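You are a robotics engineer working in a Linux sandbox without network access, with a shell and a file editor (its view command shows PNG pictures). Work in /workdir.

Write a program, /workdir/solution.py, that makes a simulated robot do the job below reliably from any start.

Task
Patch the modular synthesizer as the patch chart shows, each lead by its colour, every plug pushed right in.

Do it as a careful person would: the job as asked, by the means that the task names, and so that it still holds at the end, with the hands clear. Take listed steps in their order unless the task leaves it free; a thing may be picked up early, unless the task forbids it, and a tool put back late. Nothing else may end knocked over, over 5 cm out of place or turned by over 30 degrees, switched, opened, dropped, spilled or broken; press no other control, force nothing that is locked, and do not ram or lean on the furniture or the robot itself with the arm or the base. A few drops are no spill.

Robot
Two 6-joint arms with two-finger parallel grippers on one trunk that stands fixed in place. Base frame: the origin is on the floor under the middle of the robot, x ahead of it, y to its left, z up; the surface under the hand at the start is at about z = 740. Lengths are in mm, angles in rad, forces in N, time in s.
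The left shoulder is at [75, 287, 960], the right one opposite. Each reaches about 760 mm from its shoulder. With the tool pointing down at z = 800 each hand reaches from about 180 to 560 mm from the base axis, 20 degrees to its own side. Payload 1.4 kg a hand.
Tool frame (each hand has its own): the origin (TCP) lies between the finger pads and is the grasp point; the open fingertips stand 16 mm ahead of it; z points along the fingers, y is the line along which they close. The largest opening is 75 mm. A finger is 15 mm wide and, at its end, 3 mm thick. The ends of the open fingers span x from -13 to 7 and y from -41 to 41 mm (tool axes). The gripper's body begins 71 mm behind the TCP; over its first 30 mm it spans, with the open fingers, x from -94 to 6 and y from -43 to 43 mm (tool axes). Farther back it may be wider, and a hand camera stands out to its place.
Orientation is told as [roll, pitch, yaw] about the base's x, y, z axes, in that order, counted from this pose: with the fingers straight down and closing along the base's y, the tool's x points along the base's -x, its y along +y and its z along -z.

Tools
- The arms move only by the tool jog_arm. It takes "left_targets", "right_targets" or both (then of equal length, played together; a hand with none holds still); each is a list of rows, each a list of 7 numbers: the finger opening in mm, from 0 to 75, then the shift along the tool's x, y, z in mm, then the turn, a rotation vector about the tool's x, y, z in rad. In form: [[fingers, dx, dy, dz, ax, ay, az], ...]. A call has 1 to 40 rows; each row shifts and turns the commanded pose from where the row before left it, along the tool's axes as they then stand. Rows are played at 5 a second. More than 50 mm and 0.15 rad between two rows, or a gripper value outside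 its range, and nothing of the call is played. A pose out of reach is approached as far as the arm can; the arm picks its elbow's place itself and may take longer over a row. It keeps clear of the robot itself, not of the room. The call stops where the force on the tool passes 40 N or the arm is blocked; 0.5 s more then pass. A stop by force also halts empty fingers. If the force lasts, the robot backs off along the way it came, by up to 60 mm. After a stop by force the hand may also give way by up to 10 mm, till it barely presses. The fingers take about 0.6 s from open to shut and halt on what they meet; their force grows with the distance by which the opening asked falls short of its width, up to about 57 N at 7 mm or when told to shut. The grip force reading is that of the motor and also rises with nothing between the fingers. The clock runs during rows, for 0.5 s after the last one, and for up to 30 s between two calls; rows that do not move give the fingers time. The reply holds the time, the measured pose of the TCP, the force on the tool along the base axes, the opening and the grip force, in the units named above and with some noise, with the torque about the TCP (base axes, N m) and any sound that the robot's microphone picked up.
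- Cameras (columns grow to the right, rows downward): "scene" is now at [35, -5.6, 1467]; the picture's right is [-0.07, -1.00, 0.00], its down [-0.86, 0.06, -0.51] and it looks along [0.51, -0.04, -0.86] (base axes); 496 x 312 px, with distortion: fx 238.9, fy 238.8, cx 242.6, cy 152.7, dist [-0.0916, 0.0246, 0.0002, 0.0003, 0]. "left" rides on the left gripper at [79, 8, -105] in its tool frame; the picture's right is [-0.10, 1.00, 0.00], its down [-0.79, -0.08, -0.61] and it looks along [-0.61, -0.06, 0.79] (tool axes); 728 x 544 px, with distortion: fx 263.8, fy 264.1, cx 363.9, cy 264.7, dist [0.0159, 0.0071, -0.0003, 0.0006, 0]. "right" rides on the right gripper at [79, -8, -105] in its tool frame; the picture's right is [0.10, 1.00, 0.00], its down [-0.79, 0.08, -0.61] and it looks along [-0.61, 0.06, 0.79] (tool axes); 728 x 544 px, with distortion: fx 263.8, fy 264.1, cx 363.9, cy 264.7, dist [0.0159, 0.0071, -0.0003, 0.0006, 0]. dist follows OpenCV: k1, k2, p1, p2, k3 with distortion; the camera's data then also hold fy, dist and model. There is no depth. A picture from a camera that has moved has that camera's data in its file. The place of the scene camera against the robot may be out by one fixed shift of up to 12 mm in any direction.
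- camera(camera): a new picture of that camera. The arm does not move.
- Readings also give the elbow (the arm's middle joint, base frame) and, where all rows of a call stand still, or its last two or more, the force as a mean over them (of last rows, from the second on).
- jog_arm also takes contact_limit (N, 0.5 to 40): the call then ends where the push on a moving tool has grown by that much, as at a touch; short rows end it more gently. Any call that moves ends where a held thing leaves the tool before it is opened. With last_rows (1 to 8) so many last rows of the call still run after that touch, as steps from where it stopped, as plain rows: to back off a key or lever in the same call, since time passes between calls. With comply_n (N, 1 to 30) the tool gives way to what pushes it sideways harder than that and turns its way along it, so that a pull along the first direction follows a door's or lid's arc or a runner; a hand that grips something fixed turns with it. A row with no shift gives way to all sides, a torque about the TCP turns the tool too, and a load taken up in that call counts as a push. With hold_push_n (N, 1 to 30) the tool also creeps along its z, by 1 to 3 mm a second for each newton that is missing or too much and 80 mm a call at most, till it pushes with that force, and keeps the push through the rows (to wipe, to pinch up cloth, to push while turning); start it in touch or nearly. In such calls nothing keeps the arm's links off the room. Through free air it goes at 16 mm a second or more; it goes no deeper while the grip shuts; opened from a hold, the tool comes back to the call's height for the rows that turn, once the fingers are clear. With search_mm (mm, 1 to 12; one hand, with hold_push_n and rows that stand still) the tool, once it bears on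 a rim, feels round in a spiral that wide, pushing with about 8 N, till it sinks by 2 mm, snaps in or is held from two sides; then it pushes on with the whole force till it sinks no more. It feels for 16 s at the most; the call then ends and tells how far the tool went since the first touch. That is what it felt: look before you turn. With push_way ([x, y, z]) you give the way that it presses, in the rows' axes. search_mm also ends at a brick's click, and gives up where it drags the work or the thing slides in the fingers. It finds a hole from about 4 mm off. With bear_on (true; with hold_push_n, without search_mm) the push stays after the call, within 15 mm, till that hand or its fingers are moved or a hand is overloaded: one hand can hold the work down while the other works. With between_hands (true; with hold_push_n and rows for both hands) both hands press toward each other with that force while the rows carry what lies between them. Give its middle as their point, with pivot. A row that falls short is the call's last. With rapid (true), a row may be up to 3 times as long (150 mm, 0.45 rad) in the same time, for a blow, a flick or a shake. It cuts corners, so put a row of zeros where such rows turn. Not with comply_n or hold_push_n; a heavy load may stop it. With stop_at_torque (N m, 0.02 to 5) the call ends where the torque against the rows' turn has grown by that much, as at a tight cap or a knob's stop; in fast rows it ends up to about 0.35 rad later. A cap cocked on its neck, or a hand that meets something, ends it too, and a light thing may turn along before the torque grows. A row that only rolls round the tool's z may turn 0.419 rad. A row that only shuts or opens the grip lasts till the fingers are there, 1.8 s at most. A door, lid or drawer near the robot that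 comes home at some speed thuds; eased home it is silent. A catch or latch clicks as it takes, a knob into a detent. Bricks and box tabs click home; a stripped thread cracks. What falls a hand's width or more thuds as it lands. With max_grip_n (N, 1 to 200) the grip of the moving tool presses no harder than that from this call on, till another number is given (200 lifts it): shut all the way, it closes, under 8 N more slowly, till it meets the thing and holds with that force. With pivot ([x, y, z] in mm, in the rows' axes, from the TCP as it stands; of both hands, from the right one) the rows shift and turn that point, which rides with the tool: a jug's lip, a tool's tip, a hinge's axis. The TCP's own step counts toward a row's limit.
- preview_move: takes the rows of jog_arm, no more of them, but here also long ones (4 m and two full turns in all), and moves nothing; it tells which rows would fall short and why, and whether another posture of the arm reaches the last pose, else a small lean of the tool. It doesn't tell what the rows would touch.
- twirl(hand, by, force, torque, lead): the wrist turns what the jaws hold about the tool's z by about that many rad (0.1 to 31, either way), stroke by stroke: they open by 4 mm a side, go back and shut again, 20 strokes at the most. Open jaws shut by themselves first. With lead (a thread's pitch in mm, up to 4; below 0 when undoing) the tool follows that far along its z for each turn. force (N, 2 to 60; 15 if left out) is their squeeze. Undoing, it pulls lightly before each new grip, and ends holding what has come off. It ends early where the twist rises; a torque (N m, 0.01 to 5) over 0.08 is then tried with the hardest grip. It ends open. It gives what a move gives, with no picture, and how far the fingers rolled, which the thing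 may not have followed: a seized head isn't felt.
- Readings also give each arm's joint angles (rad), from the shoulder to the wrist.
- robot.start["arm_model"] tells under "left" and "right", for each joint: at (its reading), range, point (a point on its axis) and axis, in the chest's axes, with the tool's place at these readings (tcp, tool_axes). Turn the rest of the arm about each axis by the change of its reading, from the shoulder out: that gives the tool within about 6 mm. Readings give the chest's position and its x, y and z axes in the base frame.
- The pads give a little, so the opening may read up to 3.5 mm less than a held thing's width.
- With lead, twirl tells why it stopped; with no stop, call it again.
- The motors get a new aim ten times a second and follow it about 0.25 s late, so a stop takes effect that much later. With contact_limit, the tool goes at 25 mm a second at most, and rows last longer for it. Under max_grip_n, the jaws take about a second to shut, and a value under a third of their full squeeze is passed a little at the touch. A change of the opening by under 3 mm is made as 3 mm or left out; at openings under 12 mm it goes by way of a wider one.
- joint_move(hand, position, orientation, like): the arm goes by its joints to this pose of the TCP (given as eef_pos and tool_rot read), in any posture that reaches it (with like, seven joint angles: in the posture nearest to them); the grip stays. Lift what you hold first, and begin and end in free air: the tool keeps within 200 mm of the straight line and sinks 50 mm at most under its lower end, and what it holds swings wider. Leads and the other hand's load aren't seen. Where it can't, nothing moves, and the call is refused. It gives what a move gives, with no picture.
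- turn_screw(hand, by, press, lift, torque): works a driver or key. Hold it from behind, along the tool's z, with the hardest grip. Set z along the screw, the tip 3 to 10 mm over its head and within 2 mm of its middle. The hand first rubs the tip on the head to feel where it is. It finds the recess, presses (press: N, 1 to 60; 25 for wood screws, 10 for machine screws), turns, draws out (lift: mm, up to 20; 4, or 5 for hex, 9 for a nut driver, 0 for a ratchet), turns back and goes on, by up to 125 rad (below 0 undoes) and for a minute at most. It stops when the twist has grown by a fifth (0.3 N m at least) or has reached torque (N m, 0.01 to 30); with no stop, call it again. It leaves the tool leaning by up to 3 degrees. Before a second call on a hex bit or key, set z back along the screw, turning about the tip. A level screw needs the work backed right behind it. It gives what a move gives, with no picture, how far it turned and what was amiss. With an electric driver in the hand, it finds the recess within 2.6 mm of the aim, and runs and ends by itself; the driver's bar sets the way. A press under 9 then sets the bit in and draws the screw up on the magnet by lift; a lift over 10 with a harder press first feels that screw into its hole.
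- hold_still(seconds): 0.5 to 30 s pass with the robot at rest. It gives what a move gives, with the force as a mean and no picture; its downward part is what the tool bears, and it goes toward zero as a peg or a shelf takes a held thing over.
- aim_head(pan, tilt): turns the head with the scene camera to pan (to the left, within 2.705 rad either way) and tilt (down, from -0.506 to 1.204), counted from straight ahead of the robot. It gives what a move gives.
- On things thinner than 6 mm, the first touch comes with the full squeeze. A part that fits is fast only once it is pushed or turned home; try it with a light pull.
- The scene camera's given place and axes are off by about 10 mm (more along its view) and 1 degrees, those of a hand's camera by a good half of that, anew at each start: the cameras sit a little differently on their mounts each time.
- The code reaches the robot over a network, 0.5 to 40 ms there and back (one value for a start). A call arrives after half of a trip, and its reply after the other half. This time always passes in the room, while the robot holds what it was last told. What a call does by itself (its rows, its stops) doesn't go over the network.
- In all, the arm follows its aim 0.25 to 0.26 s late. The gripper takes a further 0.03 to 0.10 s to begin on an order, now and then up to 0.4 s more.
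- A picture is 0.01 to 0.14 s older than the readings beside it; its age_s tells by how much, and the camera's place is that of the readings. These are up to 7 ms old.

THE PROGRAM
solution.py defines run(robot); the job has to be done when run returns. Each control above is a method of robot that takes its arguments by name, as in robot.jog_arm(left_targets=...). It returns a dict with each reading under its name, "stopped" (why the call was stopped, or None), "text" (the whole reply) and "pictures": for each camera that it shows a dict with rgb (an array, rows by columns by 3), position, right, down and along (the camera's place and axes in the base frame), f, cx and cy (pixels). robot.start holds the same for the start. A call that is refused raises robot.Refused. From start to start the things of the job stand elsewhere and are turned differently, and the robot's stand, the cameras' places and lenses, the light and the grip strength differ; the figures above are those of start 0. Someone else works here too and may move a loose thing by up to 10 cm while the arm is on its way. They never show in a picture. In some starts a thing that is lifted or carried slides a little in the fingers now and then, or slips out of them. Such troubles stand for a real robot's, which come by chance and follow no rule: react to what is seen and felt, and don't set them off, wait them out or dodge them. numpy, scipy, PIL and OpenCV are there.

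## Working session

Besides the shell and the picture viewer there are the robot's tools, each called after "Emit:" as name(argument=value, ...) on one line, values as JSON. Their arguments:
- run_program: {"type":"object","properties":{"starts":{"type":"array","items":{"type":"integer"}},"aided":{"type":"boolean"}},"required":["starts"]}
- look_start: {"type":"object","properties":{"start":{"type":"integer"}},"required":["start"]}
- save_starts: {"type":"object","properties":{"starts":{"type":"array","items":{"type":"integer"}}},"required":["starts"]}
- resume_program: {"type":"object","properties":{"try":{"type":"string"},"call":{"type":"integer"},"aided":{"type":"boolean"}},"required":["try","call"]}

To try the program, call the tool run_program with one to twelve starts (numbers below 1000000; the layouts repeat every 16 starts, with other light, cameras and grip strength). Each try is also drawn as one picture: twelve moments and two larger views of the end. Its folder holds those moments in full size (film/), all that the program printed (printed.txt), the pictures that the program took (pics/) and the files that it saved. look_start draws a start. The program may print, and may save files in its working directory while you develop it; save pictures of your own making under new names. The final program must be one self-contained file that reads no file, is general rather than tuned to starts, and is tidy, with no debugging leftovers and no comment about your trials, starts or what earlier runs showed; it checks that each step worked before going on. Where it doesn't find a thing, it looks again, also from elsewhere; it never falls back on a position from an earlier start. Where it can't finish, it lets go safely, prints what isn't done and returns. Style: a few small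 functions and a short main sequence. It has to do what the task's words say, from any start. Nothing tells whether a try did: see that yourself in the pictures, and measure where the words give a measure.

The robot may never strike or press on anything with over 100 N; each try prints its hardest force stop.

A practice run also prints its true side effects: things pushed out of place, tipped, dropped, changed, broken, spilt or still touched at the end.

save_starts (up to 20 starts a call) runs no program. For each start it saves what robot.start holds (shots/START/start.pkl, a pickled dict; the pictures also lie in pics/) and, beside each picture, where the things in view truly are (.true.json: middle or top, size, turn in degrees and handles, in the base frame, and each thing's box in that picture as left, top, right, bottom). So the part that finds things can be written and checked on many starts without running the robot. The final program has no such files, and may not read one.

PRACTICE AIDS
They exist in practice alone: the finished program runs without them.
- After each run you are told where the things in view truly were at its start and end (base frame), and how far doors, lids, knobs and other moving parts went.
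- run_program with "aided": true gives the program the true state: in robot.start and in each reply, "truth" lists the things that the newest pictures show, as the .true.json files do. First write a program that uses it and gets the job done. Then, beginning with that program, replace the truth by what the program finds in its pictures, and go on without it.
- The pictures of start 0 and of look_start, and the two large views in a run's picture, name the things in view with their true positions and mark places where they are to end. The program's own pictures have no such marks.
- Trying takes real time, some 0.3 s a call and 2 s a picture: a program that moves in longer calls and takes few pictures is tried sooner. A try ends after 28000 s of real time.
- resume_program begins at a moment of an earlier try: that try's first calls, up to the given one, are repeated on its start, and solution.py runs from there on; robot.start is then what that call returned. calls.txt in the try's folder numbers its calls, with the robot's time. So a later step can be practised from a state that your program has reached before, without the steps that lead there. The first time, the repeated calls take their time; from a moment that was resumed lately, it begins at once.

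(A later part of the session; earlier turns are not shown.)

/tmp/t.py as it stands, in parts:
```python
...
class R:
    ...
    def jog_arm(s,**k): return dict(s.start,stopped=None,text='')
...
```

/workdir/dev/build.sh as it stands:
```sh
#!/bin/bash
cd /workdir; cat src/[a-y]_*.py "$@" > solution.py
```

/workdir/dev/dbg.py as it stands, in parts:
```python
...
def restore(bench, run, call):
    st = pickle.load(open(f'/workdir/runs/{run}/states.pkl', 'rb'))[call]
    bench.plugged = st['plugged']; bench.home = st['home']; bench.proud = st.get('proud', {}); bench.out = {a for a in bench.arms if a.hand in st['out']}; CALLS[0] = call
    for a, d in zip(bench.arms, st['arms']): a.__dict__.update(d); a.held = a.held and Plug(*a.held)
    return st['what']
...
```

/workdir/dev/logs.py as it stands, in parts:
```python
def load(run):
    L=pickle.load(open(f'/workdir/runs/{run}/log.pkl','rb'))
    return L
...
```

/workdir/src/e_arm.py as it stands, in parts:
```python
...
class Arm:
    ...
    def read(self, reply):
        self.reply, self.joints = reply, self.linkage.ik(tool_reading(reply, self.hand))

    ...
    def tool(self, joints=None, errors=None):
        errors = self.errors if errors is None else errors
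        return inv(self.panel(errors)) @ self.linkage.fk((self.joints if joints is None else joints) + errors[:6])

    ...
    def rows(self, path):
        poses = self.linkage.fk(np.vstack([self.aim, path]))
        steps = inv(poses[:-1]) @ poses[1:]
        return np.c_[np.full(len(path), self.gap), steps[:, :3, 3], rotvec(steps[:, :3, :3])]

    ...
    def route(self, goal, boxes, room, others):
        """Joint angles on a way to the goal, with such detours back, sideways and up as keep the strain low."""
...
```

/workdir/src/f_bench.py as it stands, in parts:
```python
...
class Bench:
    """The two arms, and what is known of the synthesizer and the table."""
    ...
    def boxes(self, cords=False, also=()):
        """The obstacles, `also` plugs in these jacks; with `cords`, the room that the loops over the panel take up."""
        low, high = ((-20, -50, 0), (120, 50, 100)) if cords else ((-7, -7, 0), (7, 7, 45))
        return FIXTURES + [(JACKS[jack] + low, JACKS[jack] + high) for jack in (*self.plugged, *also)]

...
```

Emit:
run_program(starts=[110,126,142,158,35,51,54,75,73,48,56,60], aided=true)

```text
start 110: the program ran to its end; ended at 2053 s after 683 calls; force stops 0; side effects: none; picture: runs/051_start110/film.png
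truly, at the start (base frame, mm): red patch lead middle [565.0, 161.0, 743.0]; red plug middle [609.0, 74.0, 745.0], turned -165.0 degrees; red plug middle [568.0, 64.0, 745.0], turned -167.0 degrees; yellow patch lead middle [351.0, 203.0, 747.0]; yellow plug middle [255.0, 221.0, 745.0], turned 64.0 degrees; yellow plug middle [273.0, 259.0, 746.0], turned 64.0 degrees; blue patch lead middle [586.0, 431.0, 743.0]; blue plug middle [671.0, 385.0, 745.0], turned -131.0 degrees; blue plug middle [644.0, 353.0, 745.0], turned -131.0 degrees; green patch lead middle [326.0, 420.0, 743.0]; green plug middle [232.0, 441.0, 745.0], turned 62.0 degrees; green plug middle [249.0, 479.0, 745.0], turned 66.0 degrees; pink patch lead middle [342.0, 223.0, 743.0]; pink plug middle [407.0, 151.0, 745.0], turned -150.0 degrees; pink plug middle [371.0, 130.0, 745.0], turned -150.0 degrees; reel nut middle [117.0, 484.0, 748.0], turned -45.0 degrees
truly, at the end (base frame, mm): red patch lead middle [372.0, 429.0, 848.0]; red plug middle [320.0, 400.0, 801.0], turned -113.0 degrees; red plug middle [422.0, 368.0, 801.0], turned 134.0 degrees; yellow patch lead middle [420.0, 349.0, 830.0]; yellow plug middle [351.0, 375.0, 801.0], turned -108.0 degrees; yellow plug middle [485.0, 318.0, 801.0], turned -161.0 degrees; blue patch lead middle [498.0, 328.0, 872.0]; blue plug middle [547.0, 269.0, 801.0], turned 103.0 degrees; blue plug middle [414.0, 326.0, 801.0], turned 142.0 degrees; green patch lead middle [601.0, 222.0, 859.0]; green plug middle [571.0, 202.0, 801.0], turned 2.0 degrees; green plug middle [539.0, 227.0, 801.0], turned 42.0 degrees; pink patch lead middle [558.0, 245.0, 829.0]; pink plug middle [477.0, 276.0, 801.0], turned 93.0 degrees; pink plug middle [610.0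, 219.0, 801.0], turned 26.0 degrees; full reel middle [191.0, 572.0, 746.0], turned -45.0 degrees
The red lead is plugged in.
The yellow lead is plugged in.
The blue lead is plugged in.
The pink lead is plugged in.
The green lead is plugged in.
real s 2083 cpu 136

start 126: the program ran to its end; ended at 2321 s after 876 calls; force stops 0; side effects: none; picture: runs/051_start126/film.png
truly, at the start (base frame, mm): red patch lead middle [565.0, 161.0, 743.0]; red plug middle [609.0, 74.0, 745.0], turned -165.0 degrees; red plug middle [568.0, 64.0, 745.0], turned -167.0 degrees; yellow patch lead middle [351.0, 203.0, 747.0]; yellow plug middle [255.0, 221.0, 745.0], turned 64.0 degrees; yellow plug middle [273.0, 259.0, 746.0], turned 64.0 degrees; blue patch lead middle [586.0, 431.0, 743.0]; blue plug middle [671.0, 385.0, 745.0], turned -131.0 degrees; blue plug middle [644.0, 353.0, 745.0], turned -131.0 degrees; green patch lead middle [326.0, 420.0, 743.0]; green plug middle [232.0, 441.0, 745.0], turned 62.0 degrees; green plug middle [249.0, 479.0, 745.0], turned 66.0 degrees; pink patch lead middle [342.0, 223.0, 743.0]; pink plug middle [407.0, 151.0, 745.0], turned -150.0 degrees; pink plug middle [371.0, 130.0, 745.0], turned -150.0 degrees; modular synthesizer middle [487.0, 326.0, 770.0], turned -40.0 degrees
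truly, at the end (base frame, mm): red patch lead middle [389.0, 435.0, 847.0]; red plug middle [420.0, 367.0, 801.0], turned -149.0 degrees; red plug middle [318.0, 399.0, 801.0], turned 166.0 degrees; yellow patch lead middle [416.0, 347.0, 829.0]; yellow plug middle [349.0, 375.0, 801.0], turned -114.0 degrees; yellow plug middle [483.0, 318.0, 801.0], turned -160.0 degrees; blue patch lead middle [485.0, 308.0, 887.0]; blue plug middle [412.0, 325.0, 801.0], turned 132.0 degrees; blue plug middle [546.0, 269.0, 802.0], turned -144.0 degrees; green patch lead middle [590.0, 251.0, 853.0]; green plug middle [570.0, 202.0, 801.0], turned 107.0 degrees; green plug middle [538.0, 227.0, 801.0], turned 116.0 degrees; pink patch lead middle [563.0, 266.0, 880.0]; pink plug middle [609.0, 219.0, 801.0], turned 90.0 degrees; pink plug middle [475.0, 276.0, 801.0], turned 79.0 degrees; full reel middle [191.0, 572.0, 746.0], turned -45.0 degrees
The red lead is plugged in.
The yellow lead is plugged in.
The blue lead is plugged in.
The pink lead is plugged in.
The green lead is plugged in.
real s 2236 cpu 163

start 142: the program ran to its end; ended at 2844 s after 1130 calls; force stops 0; side effects: none; picture: runs/051_start142/film.png
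truly, at the start (base frame, mm): red patch lead middle [565.0, 161.0, 743.0]; red plug middle [609.0, 74.0, 745.0], turned -165.0 degrees; red plug middle [568.0, 64.0, 745.0], turned -167.0 degrees; yellow patch lead middle [351.0, 203.0, 747.0]; yellow plug middle [255.0, 221.0, 745.0], turned 64.0 degrees; yellow plug middle [273.0, 259.0, 746.0], turned 64.0 degrees; blue patch lead middle [586.0, 431.0, 743.0]; blue plug middle [671.0, 385.0, 745.0], turned -131.0 degrees; blue plug middle [644.0, 353.0, 745.0], turned -131.0 degrees; green patch lead middle [326.0, 420.0, 743.0]; green plug middle [232.0, 441.0, 745.0], turned 62.0 degrees; green plug middle [249.0, 479.0, 745.0], turned 66.0 degrees; pink patch lead middle [342.0, 223.0, 743.0]; pink plug middle [407.0, 151.0, 745.0], turned -150.0 degrees; pink plug middle [371.0, 130.0, 745.0], turned -150.0 degrees; full reel middle [191.0, 572.0, 746.0], turned -45.0 degrees
truly, at the end (base frame, mm): red patch lead middle [350.0, 373.0, 814.0]; red plug middle [314.0, 394.0, 801.0], turned -108.0 degrees; red plug middle [417.0, 364.0, 801.0], turned -75.0 degrees; yellow patch lead middle [415.0, 345.0, 829.0]; yellow plug middle [346.0, 370.0, 801.0], turned -125.0 degrees; yellow plug middle [481.0, 315.0, 801.0], turned -178.0 degrees; blue patch lead middle [495.0, 314.0, 880.0]; blue plug middle [545.0, 267.0, 801.0], turned 120.0 degrees; blue plug middle [410.0, 321.0, 801.0], turned -118.0 degrees; green patch lead middle [587.0, 243.0, 869.0]; green plug middle [570.0, 200.0, 801.0], turned 111.0 degrees; green plug middle [537.0, 225.0, 801.0], turned 144.0 degrees; pink patch lead middle [558.0, 244.0, 829.0]; pink plug middle [474.0, 273.0, 801.0], turned 94.0 degrees; pink plug middle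 [608.0, 218.0, 801.0], turned 24.0 degrees; full reel middle [191.0, 572.0, 746.0], turned -45.0 degrees
The red lead is plugged in.
The yellow lead is plugged in.
The blue lead is plugged in.
The pink lead is plugged in.
The green lead is plugged in.
real s 2890 cpu 177

start 158: the program ran to its end; ended at 2222 s after 713 calls; force stops 0; side effects: none; picture: runs/051_start158/film.png
truly, at the start (base frame, mm): red patch lead middle [565.0, 161.0, 743.0]; red plug middle [609.0, 74.0, 745.0], turned -165.0 degrees; red plug middle [568.0, 64.0, 745.0], turned -167.0 degrees; yellow patch lead middle [351.0, 203.0, 747.0]; yellow plug middle [255.0, 221.0, 745.0], turned 64.0 degrees; yellow plug middle [273.0, 259.0, 746.0], turned 64.0 degrees; blue patch lead middle [586.0, 431.0, 743.0]; blue plug middle [671.0, 385.0, 745.0], turned -131.0 degrees; blue plug middle [644.0, 353.0, 745.0], turned -131.0 degrees; green patch lead middle [326.0, 420.0, 743.0]; green plug middle [232.0, 441.0, 745.0], turned 62.0 degrees; green plug middle [249.0, 479.0, 745.0], turned 66.0 degrees; pink patch lead middle [342.0, 223.0, 743.0]; pink plug middle [407.0, 151.0, 745.0], turned -150.0 degrees; pink plug middle [371.0, 130.0, 745.0], turned -150.0 degrees; modular synthesizer middle [487.0, 326.0, 770.0], turned -40.0 degrees
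truly, at the end (base frame, mm): red patch lead middle [383.0, 434.0, 855.0]; red plug middle [421.0, 370.0, 801.0], turned -137.0 degrees; red plug middle [320.0, 403.0, 802.0], turned -151.0 degrees; yellow patch lead middle [412.0, 339.0, 825.0]; yellow plug middle [351.0, 378.0, 801.0], turned -126.0 degrees; yellow plug middle [484.0, 320.0, 801.0], turned -167.0 degrees; blue patch lead middle [499.0, 330.0, 873.0]; blue plug middle [546.0, 270.0, 801.0], turned 154.0 degrees; blue plug middle [413.0, 328.0, 801.0], turned -146.0 degrees; green patch lead middle [601.0, 241.0, 846.0]; green plug middle [569.0, 203.0, 801.0], turned 16.0 degrees; green plug middle [538.0, 228.0, 801.0], turned 141.0 degrees; pink patch lead middle [559.0, 247.0, 829.0]; pink plug middle [476.0, 278.0, 801.0], turned 99.0 degrees; pink plug middle [608.0, 220.0, 801.0], turned 23.0 degrees; full reel middle [191.0, 572.0, 746.0], turned -45.0 degrees
The red lead is plugged in.
The yellow lead is plugged in.
The blue lead is plugged in.
The pink lead is plugged in.
The green lead is plugged in.
real s 2308 cpu 157

start 35: the program ran to its end; ended at 1443 s after 488 calls; force stops 0; side effects: none; picture: runs/051_start35/film.png
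truly, at the start (base frame, mm): red patch lead middle [471.0, -162.0, 743.0]; red plug middle [468.0, -257.0, 746.0], turned 167.0 degrees; red plug middle [434.0, -250.0, 745.0], turned 171.0 degrees; yellow patch lead middle [260.0, 160.0, 742.0]; yellow plug middle [288.0, 253.0, 745.0], turned -29.0 degrees; yellow plug middle [325.0, 232.0, 745.0], turned -29.0 degrees; blue patch lead middle [513.0, -146.0, 743.0]; blue plug middle [560.0, -230.0, 745.0], turned -163.0 degrees; blue plug middle [523.0, -242.0, 745.0], turned -164.0 degrees; green patch lead middle [419.0, 107.0, 743.0]; green plug middle [373.0, 192.0, 745.0], turned 16.0 degrees; green plug middle [413.0, 204.0, 745.0], turned 16.0 degrees; pink patch lead middle [331.0, -151.0, 743.0]; pink plug middle [329.0, -248.0, 745.0], turned 167.0 degrees; pink plug middle [288.0, -238.0, 745.0], turned 167.0 degrees; roller cap middle [310.0, 346.0, 746.0], turned -90.0 degrees
truly, at the end (base frame, mm): red patch lead middle [544.0, 168.0, 860.0]; red plug middle [517.0, 120.0, 801.0], turned 20.0 degrees; red plug middle [480.0, 220.0, 801.0], turned 112.0 degrees; yellow patch lead middle [516.0, 109.0, 885.0]; yellow plug middle [517.0, 40.0, 801.0], turned 78.0 degrees; yellow plug middle [479.0, 180.0, 801.0], turned 84.0 degrees; blue patch lead middle [530.0, 22.0, 836.0]; blue plug middle [479.0, 100.0, 801.0], turned 134.0 degrees; blue plug middle [516.0, -40.0, 801.0], turned 45.0 degrees; green patch lead middle [497.0, -47.0, 827.0]; green plug middle [478.0, -60.0, 801.0], turned 167.0 degrees; green plug middle [478.0, -100.0, 801.0], turned 101.0 degrees; pink patch lead middle [498.0, -52.0, 881.0]; pink plug middle [479.0, 20.0, 801.0], turned 52.0 degrees; pink plug middle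 [516.0, -121.0, 801.0], turned 117.0 degrees; speed knob middle [308.0, 515.0, 748.0], turned -40.0 degrees
The red lead is plugged in.
The yellow lead is plugged in.
The blue lead is plugged in.
The pink lead is plugged in.
The green lead is plugged in.
real s 1653 cpu 100

start 51: the program ran to its end; ended at 1538 s after 521 calls; force stops 0; side effects: none; picture: runs/051_start51/film.png
truly, at the start (base frame, mm): red patch lead middle [471.0, -162.0, 743.0]; red plug middle [468.0, -257.0, 746.0], turned 167.0 degrees; red plug middle [434.0, -250.0, 745.0], turned 171.0 degrees; yellow patch lead middle [260.0, 160.0, 742.0]; yellow plug middle [288.0, 253.0, 745.0], turned -29.0 degrees; yellow plug middle [325.0, 232.0, 745.0], turned -29.0 degrees; blue patch lead middle [513.0, -146.0, 743.0]; blue plug middle [560.0, -230.0, 745.0], turned -163.0 degrees; blue plug middle [523.0, -242.0, 745.0], turned -164.0 degrees; green patch lead middle [419.0, 107.0, 743.0]; green plug middle [373.0, 192.0, 745.0], turned 16.0 degrees; green plug middle [413.0, 204.0, 745.0], turned 16.0 degrees; pink patch lead middle [331.0, -151.0, 743.0]; pink plug middle [329.0, -248.0, 745.0], turned 167.0 degrees; pink plug middle [288.0, -238.0, 745.0], turned 167.0 degrees; modular synthesizer middle [525.0, 36.0, 771.0], turned -88.0 degrees
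truly, at the end (base frame, mm): red patch lead middle [549.0, 177.0, 848.0]; red plug middle [481.0, 213.0, 801.0], turned -167.0 degrees; red plug middle [524.0, 115.0, 801.0], turned 104.0 degrees; yellow patch lead middle [525.0, 104.0, 884.0]; yellow plug middle [528.0, 35.0, 801.0], turned 102.0 degrees; yellow plug middle [483.0, 173.0, 801.0], turned 85.0 degrees; blue patch lead middle [518.0, 13.0, 873.0]; blue plug middle [533.0, -45.0, 801.0], turned 57.0 degrees; blue plug middle [487.0, 93.0, 801.0], turned 160.0 degrees; green patch lead middle [473.0, -99.0, 819.0]; green plug middle [496.0, -67.0, 801.0], turned 51.0 degrees; green plug middle [498.0, -107.0, 801.0], turned 95.0 degrees; pink patch lead middle [495.0, -63.0, 834.0]; pink plug middle [492.0, 13.0, 801.0], turned 55.0 degrees; pink plug middle [537.0, -125.0, 801.0], turned 113.0 degrees; speed knob middle [308.0, 515.0, 748.0], turned -40.0 degrees
The red lead is plugged in.
The yellow lead is plugged in.
The blue lead is plugged in.
The pink lead is plugged in.
The green lead is plugged in.
real s 1663 cpu 110

start 54: the program ran to its end; ended at 1891 s after 614 calls; force stops 0; side effects: none; picture: runs/051_start54/film.png
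truly, at the start (base frame, mm): red patch lead middle [500.0, -140.0, 743.0]; red plug middle [518.0, -236.0, 745.0], turned 177.0 degrees; red plug middle [476.0, -233.0, 745.0], turned 179.0 degrees; yellow patch lead middle [283.0, 240.0, 743.0]; yellow plug middle [295.0, 336.0, 745.0], turned -20.0 degrees; yellow plug middle [335.0, 322.0, 745.0], turned -20.0 degrees; blue patch lead middle [655.0, 76.0, 743.0]; blue plug middle [688.0, -16.0, 745.0], turned -172.0 degrees; blue plug middle [647.0, -21.0, 745.0], turned -172.0 degrees; green patch lead middle [437.0, 99.0, 743.0]; green plug middle [381.0, 179.0, 745.0], turned 22.0 degrees; green plug middle [420.0, 195.0, 745.0], turned 22.0 degrees; pink patch lead middle [390.0, -81.0, 743.0]; pink plug middle [365.0, -175.0, 745.0], turned 153.0 degrees; pink plug middle [327.0, -156.0, 745.0], turned 153.0 degrees; roller cap middle [310.0, 396.0, 746.0], turned -90.0 degrees
truly, at the end (base frame, mm): red patch lead middle [481.0, 200.0, 873.0]; red plug middle [425.0, 251.0, 801.0], turned -128.0 degrees; red plug middle [486.0, 163.0, 801.0], turned 96.0 degrees; yellow patch lead middle [450.0, 136.0, 829.0]; yellow plug middle [435.0, 212.0, 801.0], turned 92.0 degrees; yellow plug middle [506.0, 85.0, 801.0], turned 127.0 degrees; blue patch lead middle [524.0, 88.0, 867.0]; blue plug middle [525.0, 8.0, 801.0], turned 76.0 degrees; blue plug middle [454.0, 134.0, 801.0], turned 40.0 degrees; green patch lead middle [529.0, -31.0, 886.0]; green plug middle [503.0, -60.0, 801.0], turned -106.0 degrees; green plug middle [493.0, -21.0, 801.0], turned 178.0 degrees; pink patch lead middle [530.0, -2.0, 884.0]; pink plug middle [544.0, -70.0, 801.0], turned 17.0 degrees; pink plug middle [474.0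, 56.0, 801.0], turned 117.0 degrees; roller cap middle [310.0, 500.0, 746.0], turned -90.0 degrees
The red lead is plugged in.
The yellow lead is plugged in.
The blue lead is plugged in.
The pink lead is plugged in.
The green lead is plugged in.
real s 1996 cpu 115

start 75: the program ran to its end; ended at 1402 s after 468 calls; force stops 0; side effects: none; picture: runs/051_start75/film.png
truly, at the start (base frame, mm): red patch lead middle [376.0, -249.0, 744.0]; red plug middle [454.0, -313.0, 745.0], turned -138.0 degrees; red plug middle [418.0, -331.0, 745.0], turned -140.0 degrees; yellow patch lead middle [312.0, 139.0, 743.0]; yellow plug middle [325.0, 235.0, 745.0], turned -20.0 degrees; yellow plug middle [364.0, 221.0, 745.0], turned -20.0 degrees; blue patch lead middle [636.0, -151.0, 743.0]; blue plug middle [676.0, -240.0, 745.0], turned -168.0 degrees; blue plug middle [635.0, -249.0, 745.0], turned -168.0 degrees; green patch lead middle [412.0, -14.0, 743.0]; green plug middle [364.0, 70.0, 745.0], turned 17.0 degrees; green plug middle [404.0, 83.0, 745.0], turned 17.0 degrees; pink patch lead middle [343.0, -195.0, 744.0]; pink plug middle [321.0, -289.0, 745.0], turned 158.0 degrees; pink plug middle [290.0, -275.0, 745.0], turned 159.0 degrees; modular synthesizer middle [521.0, -43.0, 770.0], turned -94.0 degrees
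truly, at the end (base frame, mm): red patch lead middle [543.0, 74.0, 833.0]; red plug middle [493.0, 139.0, 801.0], turned 82.0 degrees; red plug middle [524.0, 36.0, 801.0], turned -15.0 degrees; yellow patch lead middle [528.0, 28.0, 882.0]; yellow plug middle [519.0, -43.0, 801.0], turned 106.0 degrees; yellow plug middle [490.0, 99.0, 801.0], turned 85.0 degrees; blue patch lead middle [511.0, -54.0, 832.0]; blue plug middle [485.0, 19.0, 801.0], turned 51.0 degrees; blue plug middle [514.0, -123.0, 801.0], turned 7.0 degrees; green patch lead middle [490.0, -140.0, 830.0]; green plug middle [475.0, -141.0, 801.0], turned 149.0 degrees; green plug middle [472.0, -181.0, 801.0], turned 97.0 degrees; pink patch lead middle [533.0, -125.0, 872.0]; pink plug middle [508.0, -203.0, 801.0], turned 88.0 degrees; pink plug middle [480.0, -61.0, 801.0], turned 102.0 degrees; speed knob middle [308.0, 465.0, 748.0], turned -40.0 degrees
The red lead is plugged in.
The yellow lead is plugged in.
The blue lead is plugged in.
The pink lead is plugged in.
The green lead is plugged in.
real s 1577 cpu 93

start 73: the program ran to its end; ended at 1569 s after 535 calls; force stops 0; side effects: none; picture: runs/051_start73/film.png
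truly, at the start (base frame, mm): red patch lead middle [389.0, -62.0, 744.0]; red plug middle [431.0, -151.0, 745.0], turned -164.0 degrees; red plug middle [399.0, -156.0, 746.0], turned -163.0 degrees; yellow patch lead middle [350.0, 179.0, 743.0]; yellow plug middle [288.0, 253.0, 745.0], turned 27.0 degrees; yellow plug middle [326.0, 273.0, 745.0], turned 27.0 degrees; blue patch lead middle [695.0, 89.0, 743.0]; blue plug middle [692.0, -8.0, 745.0], turned 166.0 degrees; green patch lead middle [424.0, 190.0, 743.0]; green plug middle [400.0, 284.0, 745.0], turned 2.0 degrees; green plug middle [442.0, 286.0, 745.0], turned 2.0 degrees; pink patch lead middle [388.0, -143.0, 743.0]; pink plug middle [407.0, -239.0, 745.0], turned 179.0 degrees; pink plug middle [365.0, -238.0, 745.0], turned -180.0 degrees; roller cap middle [310.0, 500.0, 746.0], turned -90.0 degrees; roller cap middle [310.0, 448.0, 746.0], turned -90.0 degrees
truly, at the end (base frame, mm): red patch lead middle [548.0, 194.0, 886.0]; red plug middle [538.0, 133.0, 801.0], turned 123.0 degrees; red plug middle [510.0, 236.0, 801.0], turned 135.0 degrees; yellow patch lead middle [523.0, 123.0, 860.0]; yellow plug middle [506.0, 197.0, 801.0], turned 74.0 degrees; yellow plug middle [530.0, 53.0, 801.0], turned 132.0 degrees; blue patch lead middle [535.0, 34.0, 842.0]; blue plug middle [498.0, 117.0, 801.0], turned 81.0 degrees; blue plug middle [521.0, -26.0, 801.0], turned -5.0 degrees; green patch lead middle [457.0, -62.0, 811.0]; green plug middle [481.0, -42.0, 801.0], turned 52.0 degrees; green plug middle [477.0, -82.0, 801.0], turned 82.0 degrees; pink patch lead middle [485.0, -35.0, 827.0]; pink plug middle [490.0, 37.0, 801.0], turned 82.0 degrees; pink plug middle [513.0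, -106.0, 801.0], turned 109.0 degrees; speed knob middle [308.0, 565.0, 748.0], turned -40.0 degrees
The red lead is plugged in.
The yellow lead is plugged in.
The blue lead is plugged in.
The pink lead is plugged in.
The green lead is plugged in.
real s 1620 cpu 94

start 48: the program ran to its end; ended at 1404 s after 483 calls; force stops 0; side effects: none; picture: runs/051_start48/film.png
truly, at the start (base frame, mm): red patch lead middle [386.0, -170.0, 743.0]; red plug middle [430.0, -256.0, 745.0], turned -166.0 degrees; red plug middle [389.0, -267.0, 745.0], turned -166.0 degrees; yellow patch lead middle [354.0, 64.0, 745.0]; yellow plug middle [288.0, 134.0, 746.0], turned 31.0 degrees; yellow plug middle [325.0, 157.0, 745.0], turned 30.0 degrees; blue patch lead middle [688.0, 13.0, 743.0]; blue plug middle [700.0, -84.0, 745.0], turned 175.0 degrees; blue plug middle [658.0, -80.0, 745.0], turned 175.0 degrees; green patch lead middle [353.0, 40.0, 744.0]; green plug middle [379.0, 137.0, 746.0], turned -26.0 degrees; green plug middle [409.0, 115.0, 746.0], turned -23.0 degrees; pink patch lead middle [312.0, 35.0, 745.0]; pink plug middle [326.0, -61.0, 746.0], turned 179.0 degrees; pink plug middle [293.0, -59.0, 745.0], turned -178.0 degrees; roller cap middle [310.0, 346.0, 746.0], turned -90.0 degrees
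truly, at the end (base frame, mm): red patch lead middle [489.0, 89.0, 819.0]; red plug middle [527.0, 40.0, 801.0], turned 124.0 degrees; yellow patch lead middle [487.0, 32.0, 824.0]; yellow plug middle [495.0, 104.0, 801.0], turned 78.0 degrees; yellow plug middle [518.0, -39.0, 801.0], turned 98.0 degrees; blue patch lead middle [516.0, -53.0, 830.0]; blue plug middle [487.0, 24.0, 801.0], turned 65.0 degrees; blue plug middle [510.0, -119.0, 801.0], turned -4.0 degrees; green patch lead middle [485.0, -130.0, 827.0]; green plug middle [467.0, -175.0, 801.0], turned -96.0 degrees; green plug middle [471.0, -135.0, 801.0], turned -24.0 degrees; pink patch lead middle [505.0, -134.0, 834.0]; pink plug middle [479.0, -55.0, 801.0], turned 79.0 degrees; pink plug middle [502.0, -198.0, 801.0], turned -17.0 degrees; speed knob middle [308.0, 515.0, 748.0], turned -40.0 degrees; roller cap middle [310.0, 450.0, 746.0], turned -90.0 degrees
The red lead is plugged in.
The yellow lead is plugged in.
The blue lead is plugged in.
The pink lead is plugged in.
The green lead is plugged in.
real s 1635 cpu 94

start 56: the program ran to its end; ended at 1395 s after 465 calls; force stops 1, the hardest at 40 N; side effects: none; picture: runs/051_start56/film.png
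truly, at the start (base frame, mm): red patch lead middle [402.0, -123.0, 743.0]; red plug middle [424.0, -217.0, 745.0], turned -179.0 degrees; red plug middle [382.0, -218.0, 745.0], turned -179.0 degrees; yellow patch lead middle [276.0, 141.0, 743.0]; yellow plug middle [274.0, 238.0, 745.0], turned -11.0 degrees; yellow plug middle [315.0, 230.0, 745.0], turned -11.0 degrees; blue patch lead middle [665.0, 36.0, 743.0]; blue plug middle [686.0, -59.0, 745.0], turned -180.0 degrees; blue plug middle [644.0, -59.0, 745.0], turned -180.0 degrees; green patch lead middle [294.0, 52.0, 744.0]; green plug middle [270.0, 145.0, 746.0], turned 1.0 degrees; green plug middle [313.0, 149.0, 745.0], turned 1.0 degrees; pink patch lead middle [349.0, -47.0, 743.0]; pink plug middle [351.0, -144.0, 745.0], turned 169.0 degrees; pink plug middle [310.0, -136.0, 745.0], turned 169.0 degrees; roller cap middle [310.0, 346.0, 746.0], turned -90.0 degrees
truly, at the end (base frame, mm): red patch lead middle [499.0, 98.0, 826.0]; red plug middle [511.0, 155.0, 801.0], turned 85.0 degrees; red plug middle [525.0, 49.0, 801.0], turned 115.0 degrees; yellow patch lead middle [533.0, 40.0, 879.0]; yellow plug middle [507.0, -29.0, 801.0], turned 104.0 degrees; yellow plug middle [501.0, 116.0, 801.0], turned 60.0 degrees; blue patch lead middle [515.0, -35.0, 878.0]; blue plug middle [483.0, 38.0, 801.0], turned -151.0 degrees; blue plug middle [488.0, -107.0, 801.0], turned -110.0 degrees; green patch lead middle [468.0, -158.0, 884.0]; green plug middle [438.0, -156.0, 801.0], turned 50.0 degrees; green plug middle [447.0, -118.0, 801.0], turned 43.0 degrees; pink patch lead middle [498.0, -108.0, 878.0]; pink plug middle [470.0, -185.0, 801.0], turned 109.0 degrees; pink plug middle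 [465.0, -40.0, 801.0], turned 102.0 degrees; speed knob middle [308.0, 515.0, 748.0], turned -40.0 degrees
The red lead is plugged in.
The yellow lead is plugged in.
The blue lead is plugged in.
The pink lead is plugged in.
The green lead is plugged in.
real s 1465 cpu 89

start 60: the program ran to its end; ended at 1359 s after 465 calls; force stops 0; side effects: none; picture: runs/051_start60/film.png
truly, at the start (base frame, mm): red patch lead middle [360.0, -16.0, 746.0]; red plug middle [425.0, -89.0, 746.0], turned -151.0 degrees; red plug middle [387.0, -108.0, 746.0], turned -153.0 degrees; yellow patch lead middle [274.0, 54.0, 743.0]; yellow plug middle [286.0, 150.0, 745.0], turned -19.0 degrees; yellow plug middle [326.0, 136.0, 745.0], turned -19.0 degrees; blue patch lead middle [667.0, -21.0, 743.0]; blue plug middle [689.0, -116.0, 745.0], turned -179.0 degrees; green patch lead middle [421.0, 51.0, 743.0]; green plug middle [383.0, 141.0, 745.0], turned 10.0 degrees; green plug middle [424.0, 149.0, 745.0], turned 10.0 degrees; pink patch lead middle [360.0, -66.0, 743.0]; pink plug middle [334.0, -159.0, 745.0], turned 151.0 degrees; pink plug middle [296.0, -140.0, 745.0], turned 152.0 degrees; roller cap middle [310.0, 346.0, 746.0], turned -90.0 degrees; reel nut middle [375.0, 360.0, 748.0], turned -90.0 degrees
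truly, at the end (base frame, mm): red patch lead middle [547.0, 165.0, 872.0]; red plug middle [528.0, 95.0, 801.0], turned 128.0 degrees; red plug middle [495.0, 196.0, 801.0], turned 107.0 degrees; yellow patch lead middle [536.0, 90.0, 880.0]; yellow plug middle [525.0, 15.0, 801.0], turned 59.0 degrees; yellow plug middle [493.0, 156.0, 801.0], turned 71.0 degrees; blue patch lead middle [538.0, 8.0, 878.0]; blue plug middle [521.0, -65.0, 801.0], turned 86.0 degrees; blue plug middle [489.0, 76.0, 801.0], turned 65.0 degrees; green patch lead middle [453.0, -116.0, 823.0]; green plug middle [483.0, -84.0, 801.0], turned 42.0 degrees; green plug middle [481.0, -123.0, 801.0], turned 97.0 degrees; pink patch lead middle [517.0, -75.0, 881.0]; pink plug middle [518.0, -145.0, 801.0], turned -157.0 degrees; pink plug middle [486.0, -3.0, 801.0], turned -83.0 degrees; speed knob middle [308.0, 515.0, 748.0], turned -40.0 degrees
The red lead is plugged in.
The yellow lead is plugged in.
The blue lead is plugged in.
The pink lead is plugged in.
The green lead is plugged in.
real s 1511 cpu 92
```

```bash
cd /workdir; python3 dev/s.py 051 110 126 142 158 | cut -c1-420
```

```text
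051_start110 
 29 red: L(95,6,-24) c71 
 38 red: a- L(95,6,-24) c68 
 50 red: L(115,6,192) c67 g <66H> h- h82/81 o1 R c91 g <79I> sw h- h64/89 o7 L+ c83 g <99I> hs7 t4 ! p14 st <119II> hs7 t3 ! p14 st g p1 st 
 153 red: g !pop pull t4 ! p14 st 
 181 yellow: f- f- L c88 g <202H> h- h81/89 o2 R+ c87 g <219I> sw h- h72/56 SLID h35/79 o9>8 h- h41/44 h30/81 o2 L c79 g <249I> t4 STOP:blocked@267 ! p13 st <271II> t5 ! p14 st 
 291 yellow: g !pop pull t4 ! p14 st 
 316 blue: L(65,0,-12) c87 g <334H> h- h76/78 o2 R c85 g <350I> t5 ! p16 st <370II> t3 ! p14 st 
 386 blue: g !pop pull t4 ! p14 st 
 411 pink: R(100,6,0) c71 
 421 pink: R(95,6,0) c67 g <442H> h- h79/68 o4 L c63 g <458I> sw h- h75/77 o2 R c91 g <479I> t4 ! p14 st <497II> t3 ! p15 st 
 511 pink: g pull pull !pop pull t3 ! p14 st 
 541 green: f- f- SLID L(110,0,0) c62 g <561H> SLID h- h86/84 o119>72d-11 h- h86/84 o54>38d-2 h- h80/58 h57/83 o2 R c86 g <592I> sw h- h71/86 o6 L+ c73 g <614I> t2 ! p13 st <630II> t4 ! p14 st g p0 st 
 667 inspect SLID st st st1:1.4/0.6 st st st st st st14:0.5/0.4 st st 
 683 end 2053s 10
051_start126 
 29 red: a- L(95,6,-12) c64 g <52H> h- h85/86 o1 R c93 g <65I> sw h- h62/60 h58/1 o9 L c91 g <89I> hs6 t5 ! p14 STOP:blocked@112 st STOP:joint@118 <118II> STOP:joint@123 refused:joint_move it found no way there; nothing moved STOP:arm@128 refused:joint_move it found no way there; nothing moved STOP:arm@133 STOP:joint@139 STOP:joint@145 hs5 t6 ! p14 st STOP:arm@165 
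 165 red: STOP:joint@170 STOP:joint@176 refused:joint_move it found no way there; nothing moved STOP:joint@182 STOP:joint@188 g !pop pull STOP:joint@203 t3 ! p14 st 
 216 yellow: STOP:joint@221 STOP:joint@228 STOP:joint@235 L STOP:joint@242 STOP:arm@247 STOP:arm@253 
 254 yellow: STOP:joint@259 STOP:joint@266 STOP:joint@272 STOP:joint@279 L(85,0,0) STOP:joint@286 c76 g STOP:joint@299 <302H> STOP:joint@307 STOP:joint@315 STOP:joint@321 h- STOP:joint@327 h- STOP:joint@333 h- STOP:joint@339 h35/44 STOP:joint@345 h- h83/90 o2 R+ c87 g <360I> sw h- h72/47 SLID h41/81 o7 L c74 g <385I> t4 STOP:blocked@403 ! p13 st <407II> t4 ! p14 st 
 426 yellow: g !pop pull t5 ! p14 st 
 453 blue: L(75,0,-12) c75 
 461 blue: L(75,0,-12) c74 
 469 blue: L(75,12,-12) c72 g <487H> h- h74/86 o3 R+ c89 g <502I> sw h- h54/54 h48/79 o10 L c84 g <524I> t4 ! p15 st <541II> t4 ! p14 st 
 558 blue: g !pop pull t3 ! p14 st 
 584 pink: a- f- R(110,6,0) c71 g <610H> h- h62/88 h82/74 o4 L c83 g <628I> sw h- h74/72 o3 R c90 g <648I> t4 ! p14 st <666II> t4 ! p15 st 
 683 pink: g pull !pop pull t6 ! p14 st 
 714 green: f- f- SLID L(110,0,0) c62 g <736H> SLID h- h- h- h59/49 o8 R c90 h- h48/49 h45/77 h77/47 o9 R c89 g <770I> sw h- h55/35 h39/72 h48/57 o10 L c86 g <797I> t4 ! p14 st <816II> t4 ! p14 st g STOP:blocked@852 p-0 st 
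 857 inspect st st st1:1.2/0.6 st st st4:1.3/0.7 st st st st st 
 873 end 2320s 10
051_start142 
 29 red: L(90,6,-12) c65 g <46H> h- h80/82 o1 R c91 g <62I> sw h- h57/49 SLID h49/76 o10 L c85 g <84I> hs6 t5 ! p14 STOP:blocked@106 st STOP:joint@112 <112II> STOP:joint@117 STOP:arm@123 STOP:body@129 STOP:joint@135 STOP:joint@141 hs5 t5 p8 refused:joint_move it found no way there; nothing moved refused:joint_move it found no way there; nothing moved STOP:arm@156 p10 refused:joint_move it found no way there; nothing 
 333 red: STOP:joint@338 STOP:arm@343 STOP:arm@349 STOP:joint@356 g pull !pop pull STOP:joint@373 STOP:joint@378 STOP:joint@383 <386H> STOP:joint@391 refused:joint_move it found no way there; nothing moved STOP:arm@396 refused:joint_move it found no way there; nothing moved STOP:arm@401 STOP:joint@408 SLID h- STOP:joint@414 h- STOP:joint@420 STOP:joint@425 STOP:joint@430 h77/71 o174d-28 STOP:joint@436 STOP:arm@442 ST
 589 red: g pull !pop t3 ! p13 st 
 614 yellow: f- f- L c85 g <635H> h- h79/88 o2 R+ c80 g <650I> sw h- h67/43 h46/70 o13>10 h- h79/69 o4 L c65 g <680I> t5 ! p14 st <699II> t3 ! p14 st1:-8.3/0.5 
 716 yellow: g !pop pull t3 ! p14 st 
 744 blue: L(75,0,-12) c70 
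 752 blue: L(75,0,-12) c73 g <768H> h- h74/75 o3 R c87 g <783I> sw h- h47/53 SLID h36/74 o9 L+ c79 g <806I> t6 ! p16 st <826II> t4 ! p13 st 
 844 blue: g !pop pull t3 ! p14 st 
 871 pink: R(95,6,0) c64 g <889H> h- h82/72 o4 L c66 g <905I> sw h- h68/81 o4 R c91 g <925I> t4 ! p14 st <943II> t4 ! p15 st 
 960 pink: g pull !pop pull t4 ! p14 st 
 992 green: f- f- L(105,6,0) c66 g <1014H> SLID h- h56/76 h74/79 o3 R c89 g <1032I> sw h- h55/33 h33/73 o12 L c83 g <1055I> t4 ! p14 st <1073II> t5 ! p14 st 
 1091 inspect st st5:0.5/0.4 st1:3.6/0.4 st st8:1.5/0.7 st st st st st12:1.4/0.8 st 
 1106 end 2844s 10
051_start158 
 30 red: L(90,6,-12) c64 g <49H> h- h85/83 o1 R c91 g <63I> sw h- h54/50 h40/36 h36/47 o2412>1544d-58 h- h84/59 h60/65 o7 L c83 g <96I> t5 ! p14 st <116II> hs5 t4 ! p14 st 
 134 red: g !pop pull t4 ! p14 st 
 159 yellow: f- f- L c87 g <180H> h- h76/88 o3 R+ c79 g <195I> sw h- h72/51 h51/66 o15>9 h- h76/68 o4 L c71 g <224I> t3 ! p14 st <241II> t3 ! p14 st 
 258 yellow: g !pop pull t3 ! p14 st 
 285 blue: L(75,0,-12) c73 
 293 blue: L(75,0,-12) c74 g <312H> h- h72/77 o32>32d-0 h- h75/79 o2 R c86 g <337I> sw h- h64/52 h56/77 o13 L+ c36 h- h50/51 h48/80 o8 L c81 g <371I> t4 ! p15 st <389II> t5 ! p14 st4:-2.3/0.6 
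 406 blue: g !pop pull t3 ! p14 st 
 434 pink: R(95,6,0) c69 g <454H> h- h80/69 o4 L c53 g <469I> sw h- h79/76 o2 R c87 g <492I> t4 ! p14 st <510II> t5 ! p14 st 
 528 pink: g pull pull !pop pull t3 ! p14 st 
 556 green: f- f- L(110,0,0) c63 g <578H> SLID h- h- h37/55 h55/29 h- h31/44 h34/51 h10/44 o68>23 h- h79/72 o1446>301d-34 h- h- h26/64 h58/40 o12 R c77 g <628I> sw h- h43/37 h27/73 h4/47 o49>22 h- h75/57 h55/44 o10 L c83 g <662I> t5 ! p15 st <681II> t5 ! p14 st 
 698 inspect st0:1.4/0.5 st5:0.4/0.5 st st st8:0.6/0.5 st st7:1.7/0.7 st st14:0.5/0.5 st12:1.5/0.8 st 
 713 end 2222s 10
```

View /workdir/runs/051_start48/film.png

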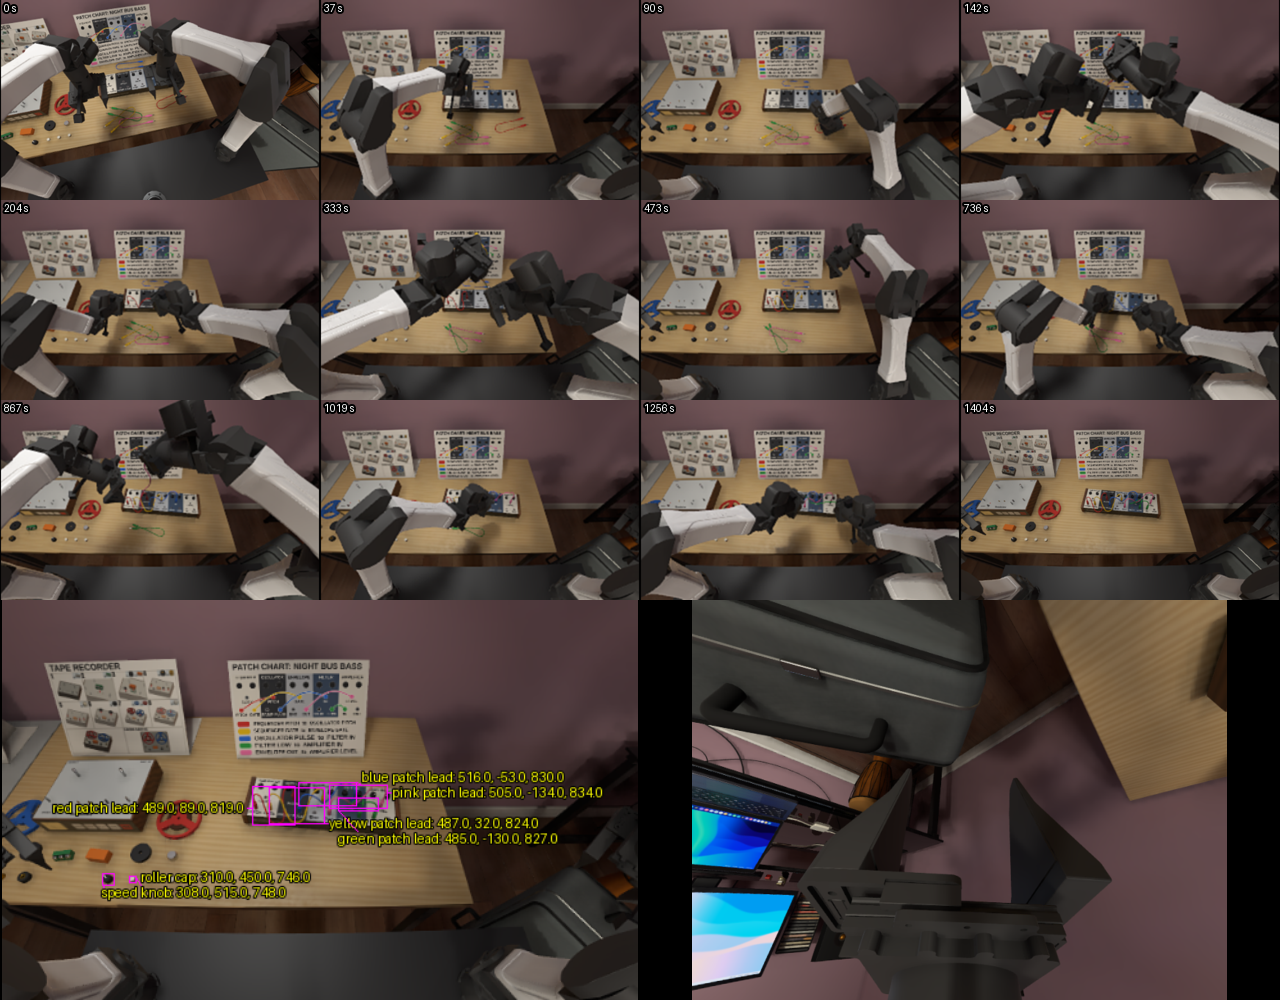

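```bash
cd /workdir; awk -F'[][ ]' '$2>=89 && $2<=146' runs/051_start126/notes.txt | cut -c1-300;  awk -F'[][ ]' '$2>=338 && $2<=362' runs/051_start126/notes.txt | cut -c1-300; echo; awk -F'[][ ]' '$2>=100 && $2<=118' runs/051_start142/notes.txt | cut -c1-300; python3 - <<'EOF'
import pickle
L=pickle.load(open('/workdir/runs/051_start48/log.pkl','rb'))
for e in L[-7:]: print([t['centre'] for t in e['truth'] if t['name']=='red plug'])
EOF
```

```text
[89 268s] down P([2.3 0.6 9.7] [86 -1 50] [14 15 3 91]) gap 9.7
[89 268s] ===== plug_in red
[91 281s] plan 25.2 [('right', 6), ('left', 0)]
[95 296s]   look#25 r (133, 168, 4) [-0.3  0.   0.1  0.5 -1.1 -1.2] 4 
[95 296s]       true [-5.1 -0.9  0.4] tilt 2 est 1
[95 296s] held P([3.9 1. 9.1] [87 -1 50] [88]) strain 6.0
[104 313s]   trail [-6.7  0.9 -1.7] [-2.2  0.7 -1.9] [ 1.4  0.5 -1.9] [ 4.3  0.5 -2.6] [ 5.5  0.5 -4.6]
[105 320s]    ['heard: snap']
[105 320s] push [  5.5   2.6 -14.2] 0.0
[112 336s]   STOP ['r'] ['stopped in row 23 (right hand): the arm was blocked; the commanded pose is now the measured one'] [ 46 -24 239  47 158   7] [101 139  46  27 161  11]
[113 336s]   look#26 r (128, 172, 0) [-0.2  0.1 -0.2  0.1 -2.4 -0.5] 6 
[113 336s] standing? 6 [-0.   0.2 -0.3] [0.8]
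[118 342s]   STOP ['r'] ['right hand out of reach, approached as far as the arm can: row 6 (row 6: joint 3 at its end (1 is at the shoulder); short by 3.0 m'] [ 46 -25 239  47 158   7] [101 142  42  30 161  11]
[118 342s] ===== second red
[123 348s]   STOP ['r'] ['right hand out of reach, approached as far as the arm can: row 5 (row 5: joint 3 at its end (1 is at the shoulder); short by 12.0 '] [ 46 -25 239  47 158   7] [106 134  43  41 176  23]
[128 360s] NOTE refused:joint_move it found no way there; nothing moved
[128 360s]   STOP ['l'] ['left hand out of reach, approached as far as the arm can: row 10 (row 10: the arm would meet the other arm; short by 7.0 mm and 0.'] [ -22  -30  251  101   81 -139] [106 135  43  41 176  23]
[133 369s] NOTE refused:joint_move it found no way there; nothing moved
[133 369s]   STOP ['l'] ['left hand out of reach, approached as far as the arm can: row 18 (row 18: the arm would meet the other arm; short by 5.0 mm and 0.'] [ -49  -19  259  121   71 -190] [106 134  45  42 176  22]
[139 376s]   STOP ['r'] ['right hand out of reach, approached as far as the arm can: row 3 (row 3: joint 3 at its end (1 is at the shoulder); short by 7.0 m'] [ -57  -19  259  127   72 -190] [106 136  39  46 176  23]
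[145 382s]   STOP ['r'] ['right hand out of reach, approached as far as the arm can: row 2 (row 2: joint 3 at its end (1 is at the shoulder); short by 8.0 m'] [ -58  -19  259  127   71 -190] [ 97 127  46  57 167  23]
[339 700s]   STOP ['r'] ['right hand out of reach, approached as far as the arm can: row 1 (row 1: joint 4 at its end (1 is at the shoulder); short by 3.0 m'] [-59 -27 192  10 142 187] [ 59  78  34 142 196  51]
[340 700s]   look#43 r (40, 43, 2) UNPLACED
[340 700s] hanging P([-172.4 -176.2  98. ] [ 29 -10 -95] [ 0 6 35 44])
[345 707s]   STOP ['r'] ['right hand out of reach, approached as far as the arm can: row 1 (row 1: joint 4 at its end (1 is at the shoulder); short by 6.0 m'] [-59 -27 191  11 142 187] [ 59  76  36 142 196  51]
[349 727s]   look#44 r (179, 190, 0) [ 0.3  0.1 -0.1  1.   2.   0.5] 3 
[349 727s] hanging
[351 731s]   look#45 r (181, 190, 0) [ 0.1  0.  -0.  -0.5 -0.2  0.5] 0 
[351 731s] hanging P([-220.7 -172.8 152.3] [  4  -8 -100] [83 90])
[351 731s] offers [   2.     7.     7.9   50.1  646.8  647.8 2690.8 2176.8] 16.8
[351 731s] grasp right P([-220.7 -172.8 152.3] [  4  -8 -100] [83 90]) [ 66. 120.   0.]
[353 735s]   look#46 r (144, 179, 2) [ 0.1 -0.2  0.3 -0.1  1.1  0.6] 4 
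[353 735s] close P([-220.3 -172.4 151.9] [  2  -8 -100] [25 25 87])
[353 735s]       true [-3.3  2.   0.6] tilt 5 est 5
[360 754s] down P([2.8 0.3 9.1] [91 0 41] [25 25 87]) gap 9.7
[360 754s] ===== plug_in yellow

[106 314s]   STOP ['r'] ['stopped in row 24 (right hand): the arm was blocked; the commanded pose is now the measured one'] [ 46 -25 240  47 158  10] [101 141  44  29 161  11]
[107 314s]   look#24 r (129, 170, 0) [-0.2  0.1 -0.1  0.5 -0.9 -0.9] 2 
[107 314s] standing? 6 [ 0.   0.  -0.2] [0.8]
[112 320s]   STOP ['r'] ['right hand out of reach, approached as far as the arm can: row 9 (row 9: joint 3 at its end (1 is at the shoulder); short by 3.0 m'] [ 46 -25 240  47 158  10] [102 139  44  30 161  11]
[112 320s] ===== second red
[117 326s]   STOP ['r'] ['right hand out of reach, approached as far as the arm can: row 4 (row 4: joint 3 at its end (1 is at the shoulder); short by 11.0 '] [ 46 -25 240  47 158  10] [105 136  43  39 173  19]
[[499.0, 144.0, 801.0], [527.0, 40.0, 801.0]]
[[499.0, 144.0, 801.0], [527.0, 40.0, 801.0]]
[[499.0, 144.0, 801.0], [527.0, 40.0, 801.0]]
[[499.0, 144.0, 801.0], [527.0, 40.0, 801.0]]
[[499.0, 144.0, 801.0], [527.0, 40.0, 801.0]]
[[499.0, 144.0, 801.0], [527.0, 40.0, 801.0]]
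[[499.0, 144.0, 801.0], [527.0, 40.0, 801.0]]
```

```bash
cd /workdir; python3 - <<'EOF'
import pickle
s=pickle.load(open('/workdir/shots/0/start.pkl','rb'))
m=s['arm_model']['right']
print(m if not isinstance(m,dict) else {k:([ (j['at'],j['range']) for j in v] if k=='joints' else '') for k,v in m.items()})
S=pickle.load(open('/workdir/runs/051_start126/states.pkl','rb'))
for c in (118,165,216,254,302):
    a=S[c]['arms'][1]; print(c,a['reply']['right_joint angles'],a['joints'].round(2),a['aim'].round(2),a['sag'].round(3))
EOF
cat > dev/x7.py <<'EOF'

def run(robot):
    bench = Bench(robot)
    restore(bench, '051_start126', 118)
    arm = bench.arms[1]
    way = arm.route(arm.tool(arm.parked), bench.boxes(True), 40, arm.other.joints)
    print(np.round(way * 100).astype(int)[:6])
    for k in range(4):
        path = [arm.aim + [0, -0.02, 0.05, -0.03, 0, 0]]
        r = robot.jog_arm(right_targets=arm.rows(path).tolist()); arm.read(r); arm.aim = path[-1]
        print(r['stopped'], [l for l in r['text'].split('\n') if 'reach' in l], np.round(arm.aim * 100), np.round(arm.joints * 100), r['right_joint angles'])
EOF
dev/build.sh dev/x7.py dev/dbg.py
```

```text
{'at': '', 'range': '', 'point': '', 'axis': '', 'slides': '', 'tcp': '', 'tool_axes': ''}
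118 [1.012, 1.587, 0.0, 0.073, 0.482, 1.607, 0.113] [1.01 1.42 0.42 0.3  1.61 0.11] [1.01 1.42 0.42 0.31 1.61 0.11] [-0.     0.    -0.013 -0.003 -0.001  0.005]
165 [0.967, 1.473, 0.0, 0.031, 0.787, 1.665, 0.227] [0.97 1.27 0.46 0.57 1.67 0.23] [0.97 1.28 0.46 0.57 1.67 0.23] [-0.     0.    -0.013 -0.003 -0.001  0.005]
216 [0.766, 1.346, 0.0, 0.052, 0.747, 1.868, 0.243] [0.77 1.16 0.43 0.55 1.87 0.24] [0.77 1.16 0.46 0.55 1.87 0.24] [-0.     0.    -0.013 -0.003 -0.001  0.005]
254 [0.852, 1.227, 0.0, 0.157, 0.937, 1.997, 0.365] [0.85 1.14 0.33 0.85 2.   0.37] [0.85 1.11 0.38 0.82 2.   0.36] [-0.     0.    -0.013 -0.003 -0.001  0.005]
302 [0.721, 1.004, 0.0, 0.068, 1.487, 1.97, 0.525] [0.72 0.84 0.41 1.31 1.97 0.53] [0.72 0.83 0.44 1.3  1.97 0.52] [-0.     0.    -0.013 -0.003 -0.001  0.005]
```

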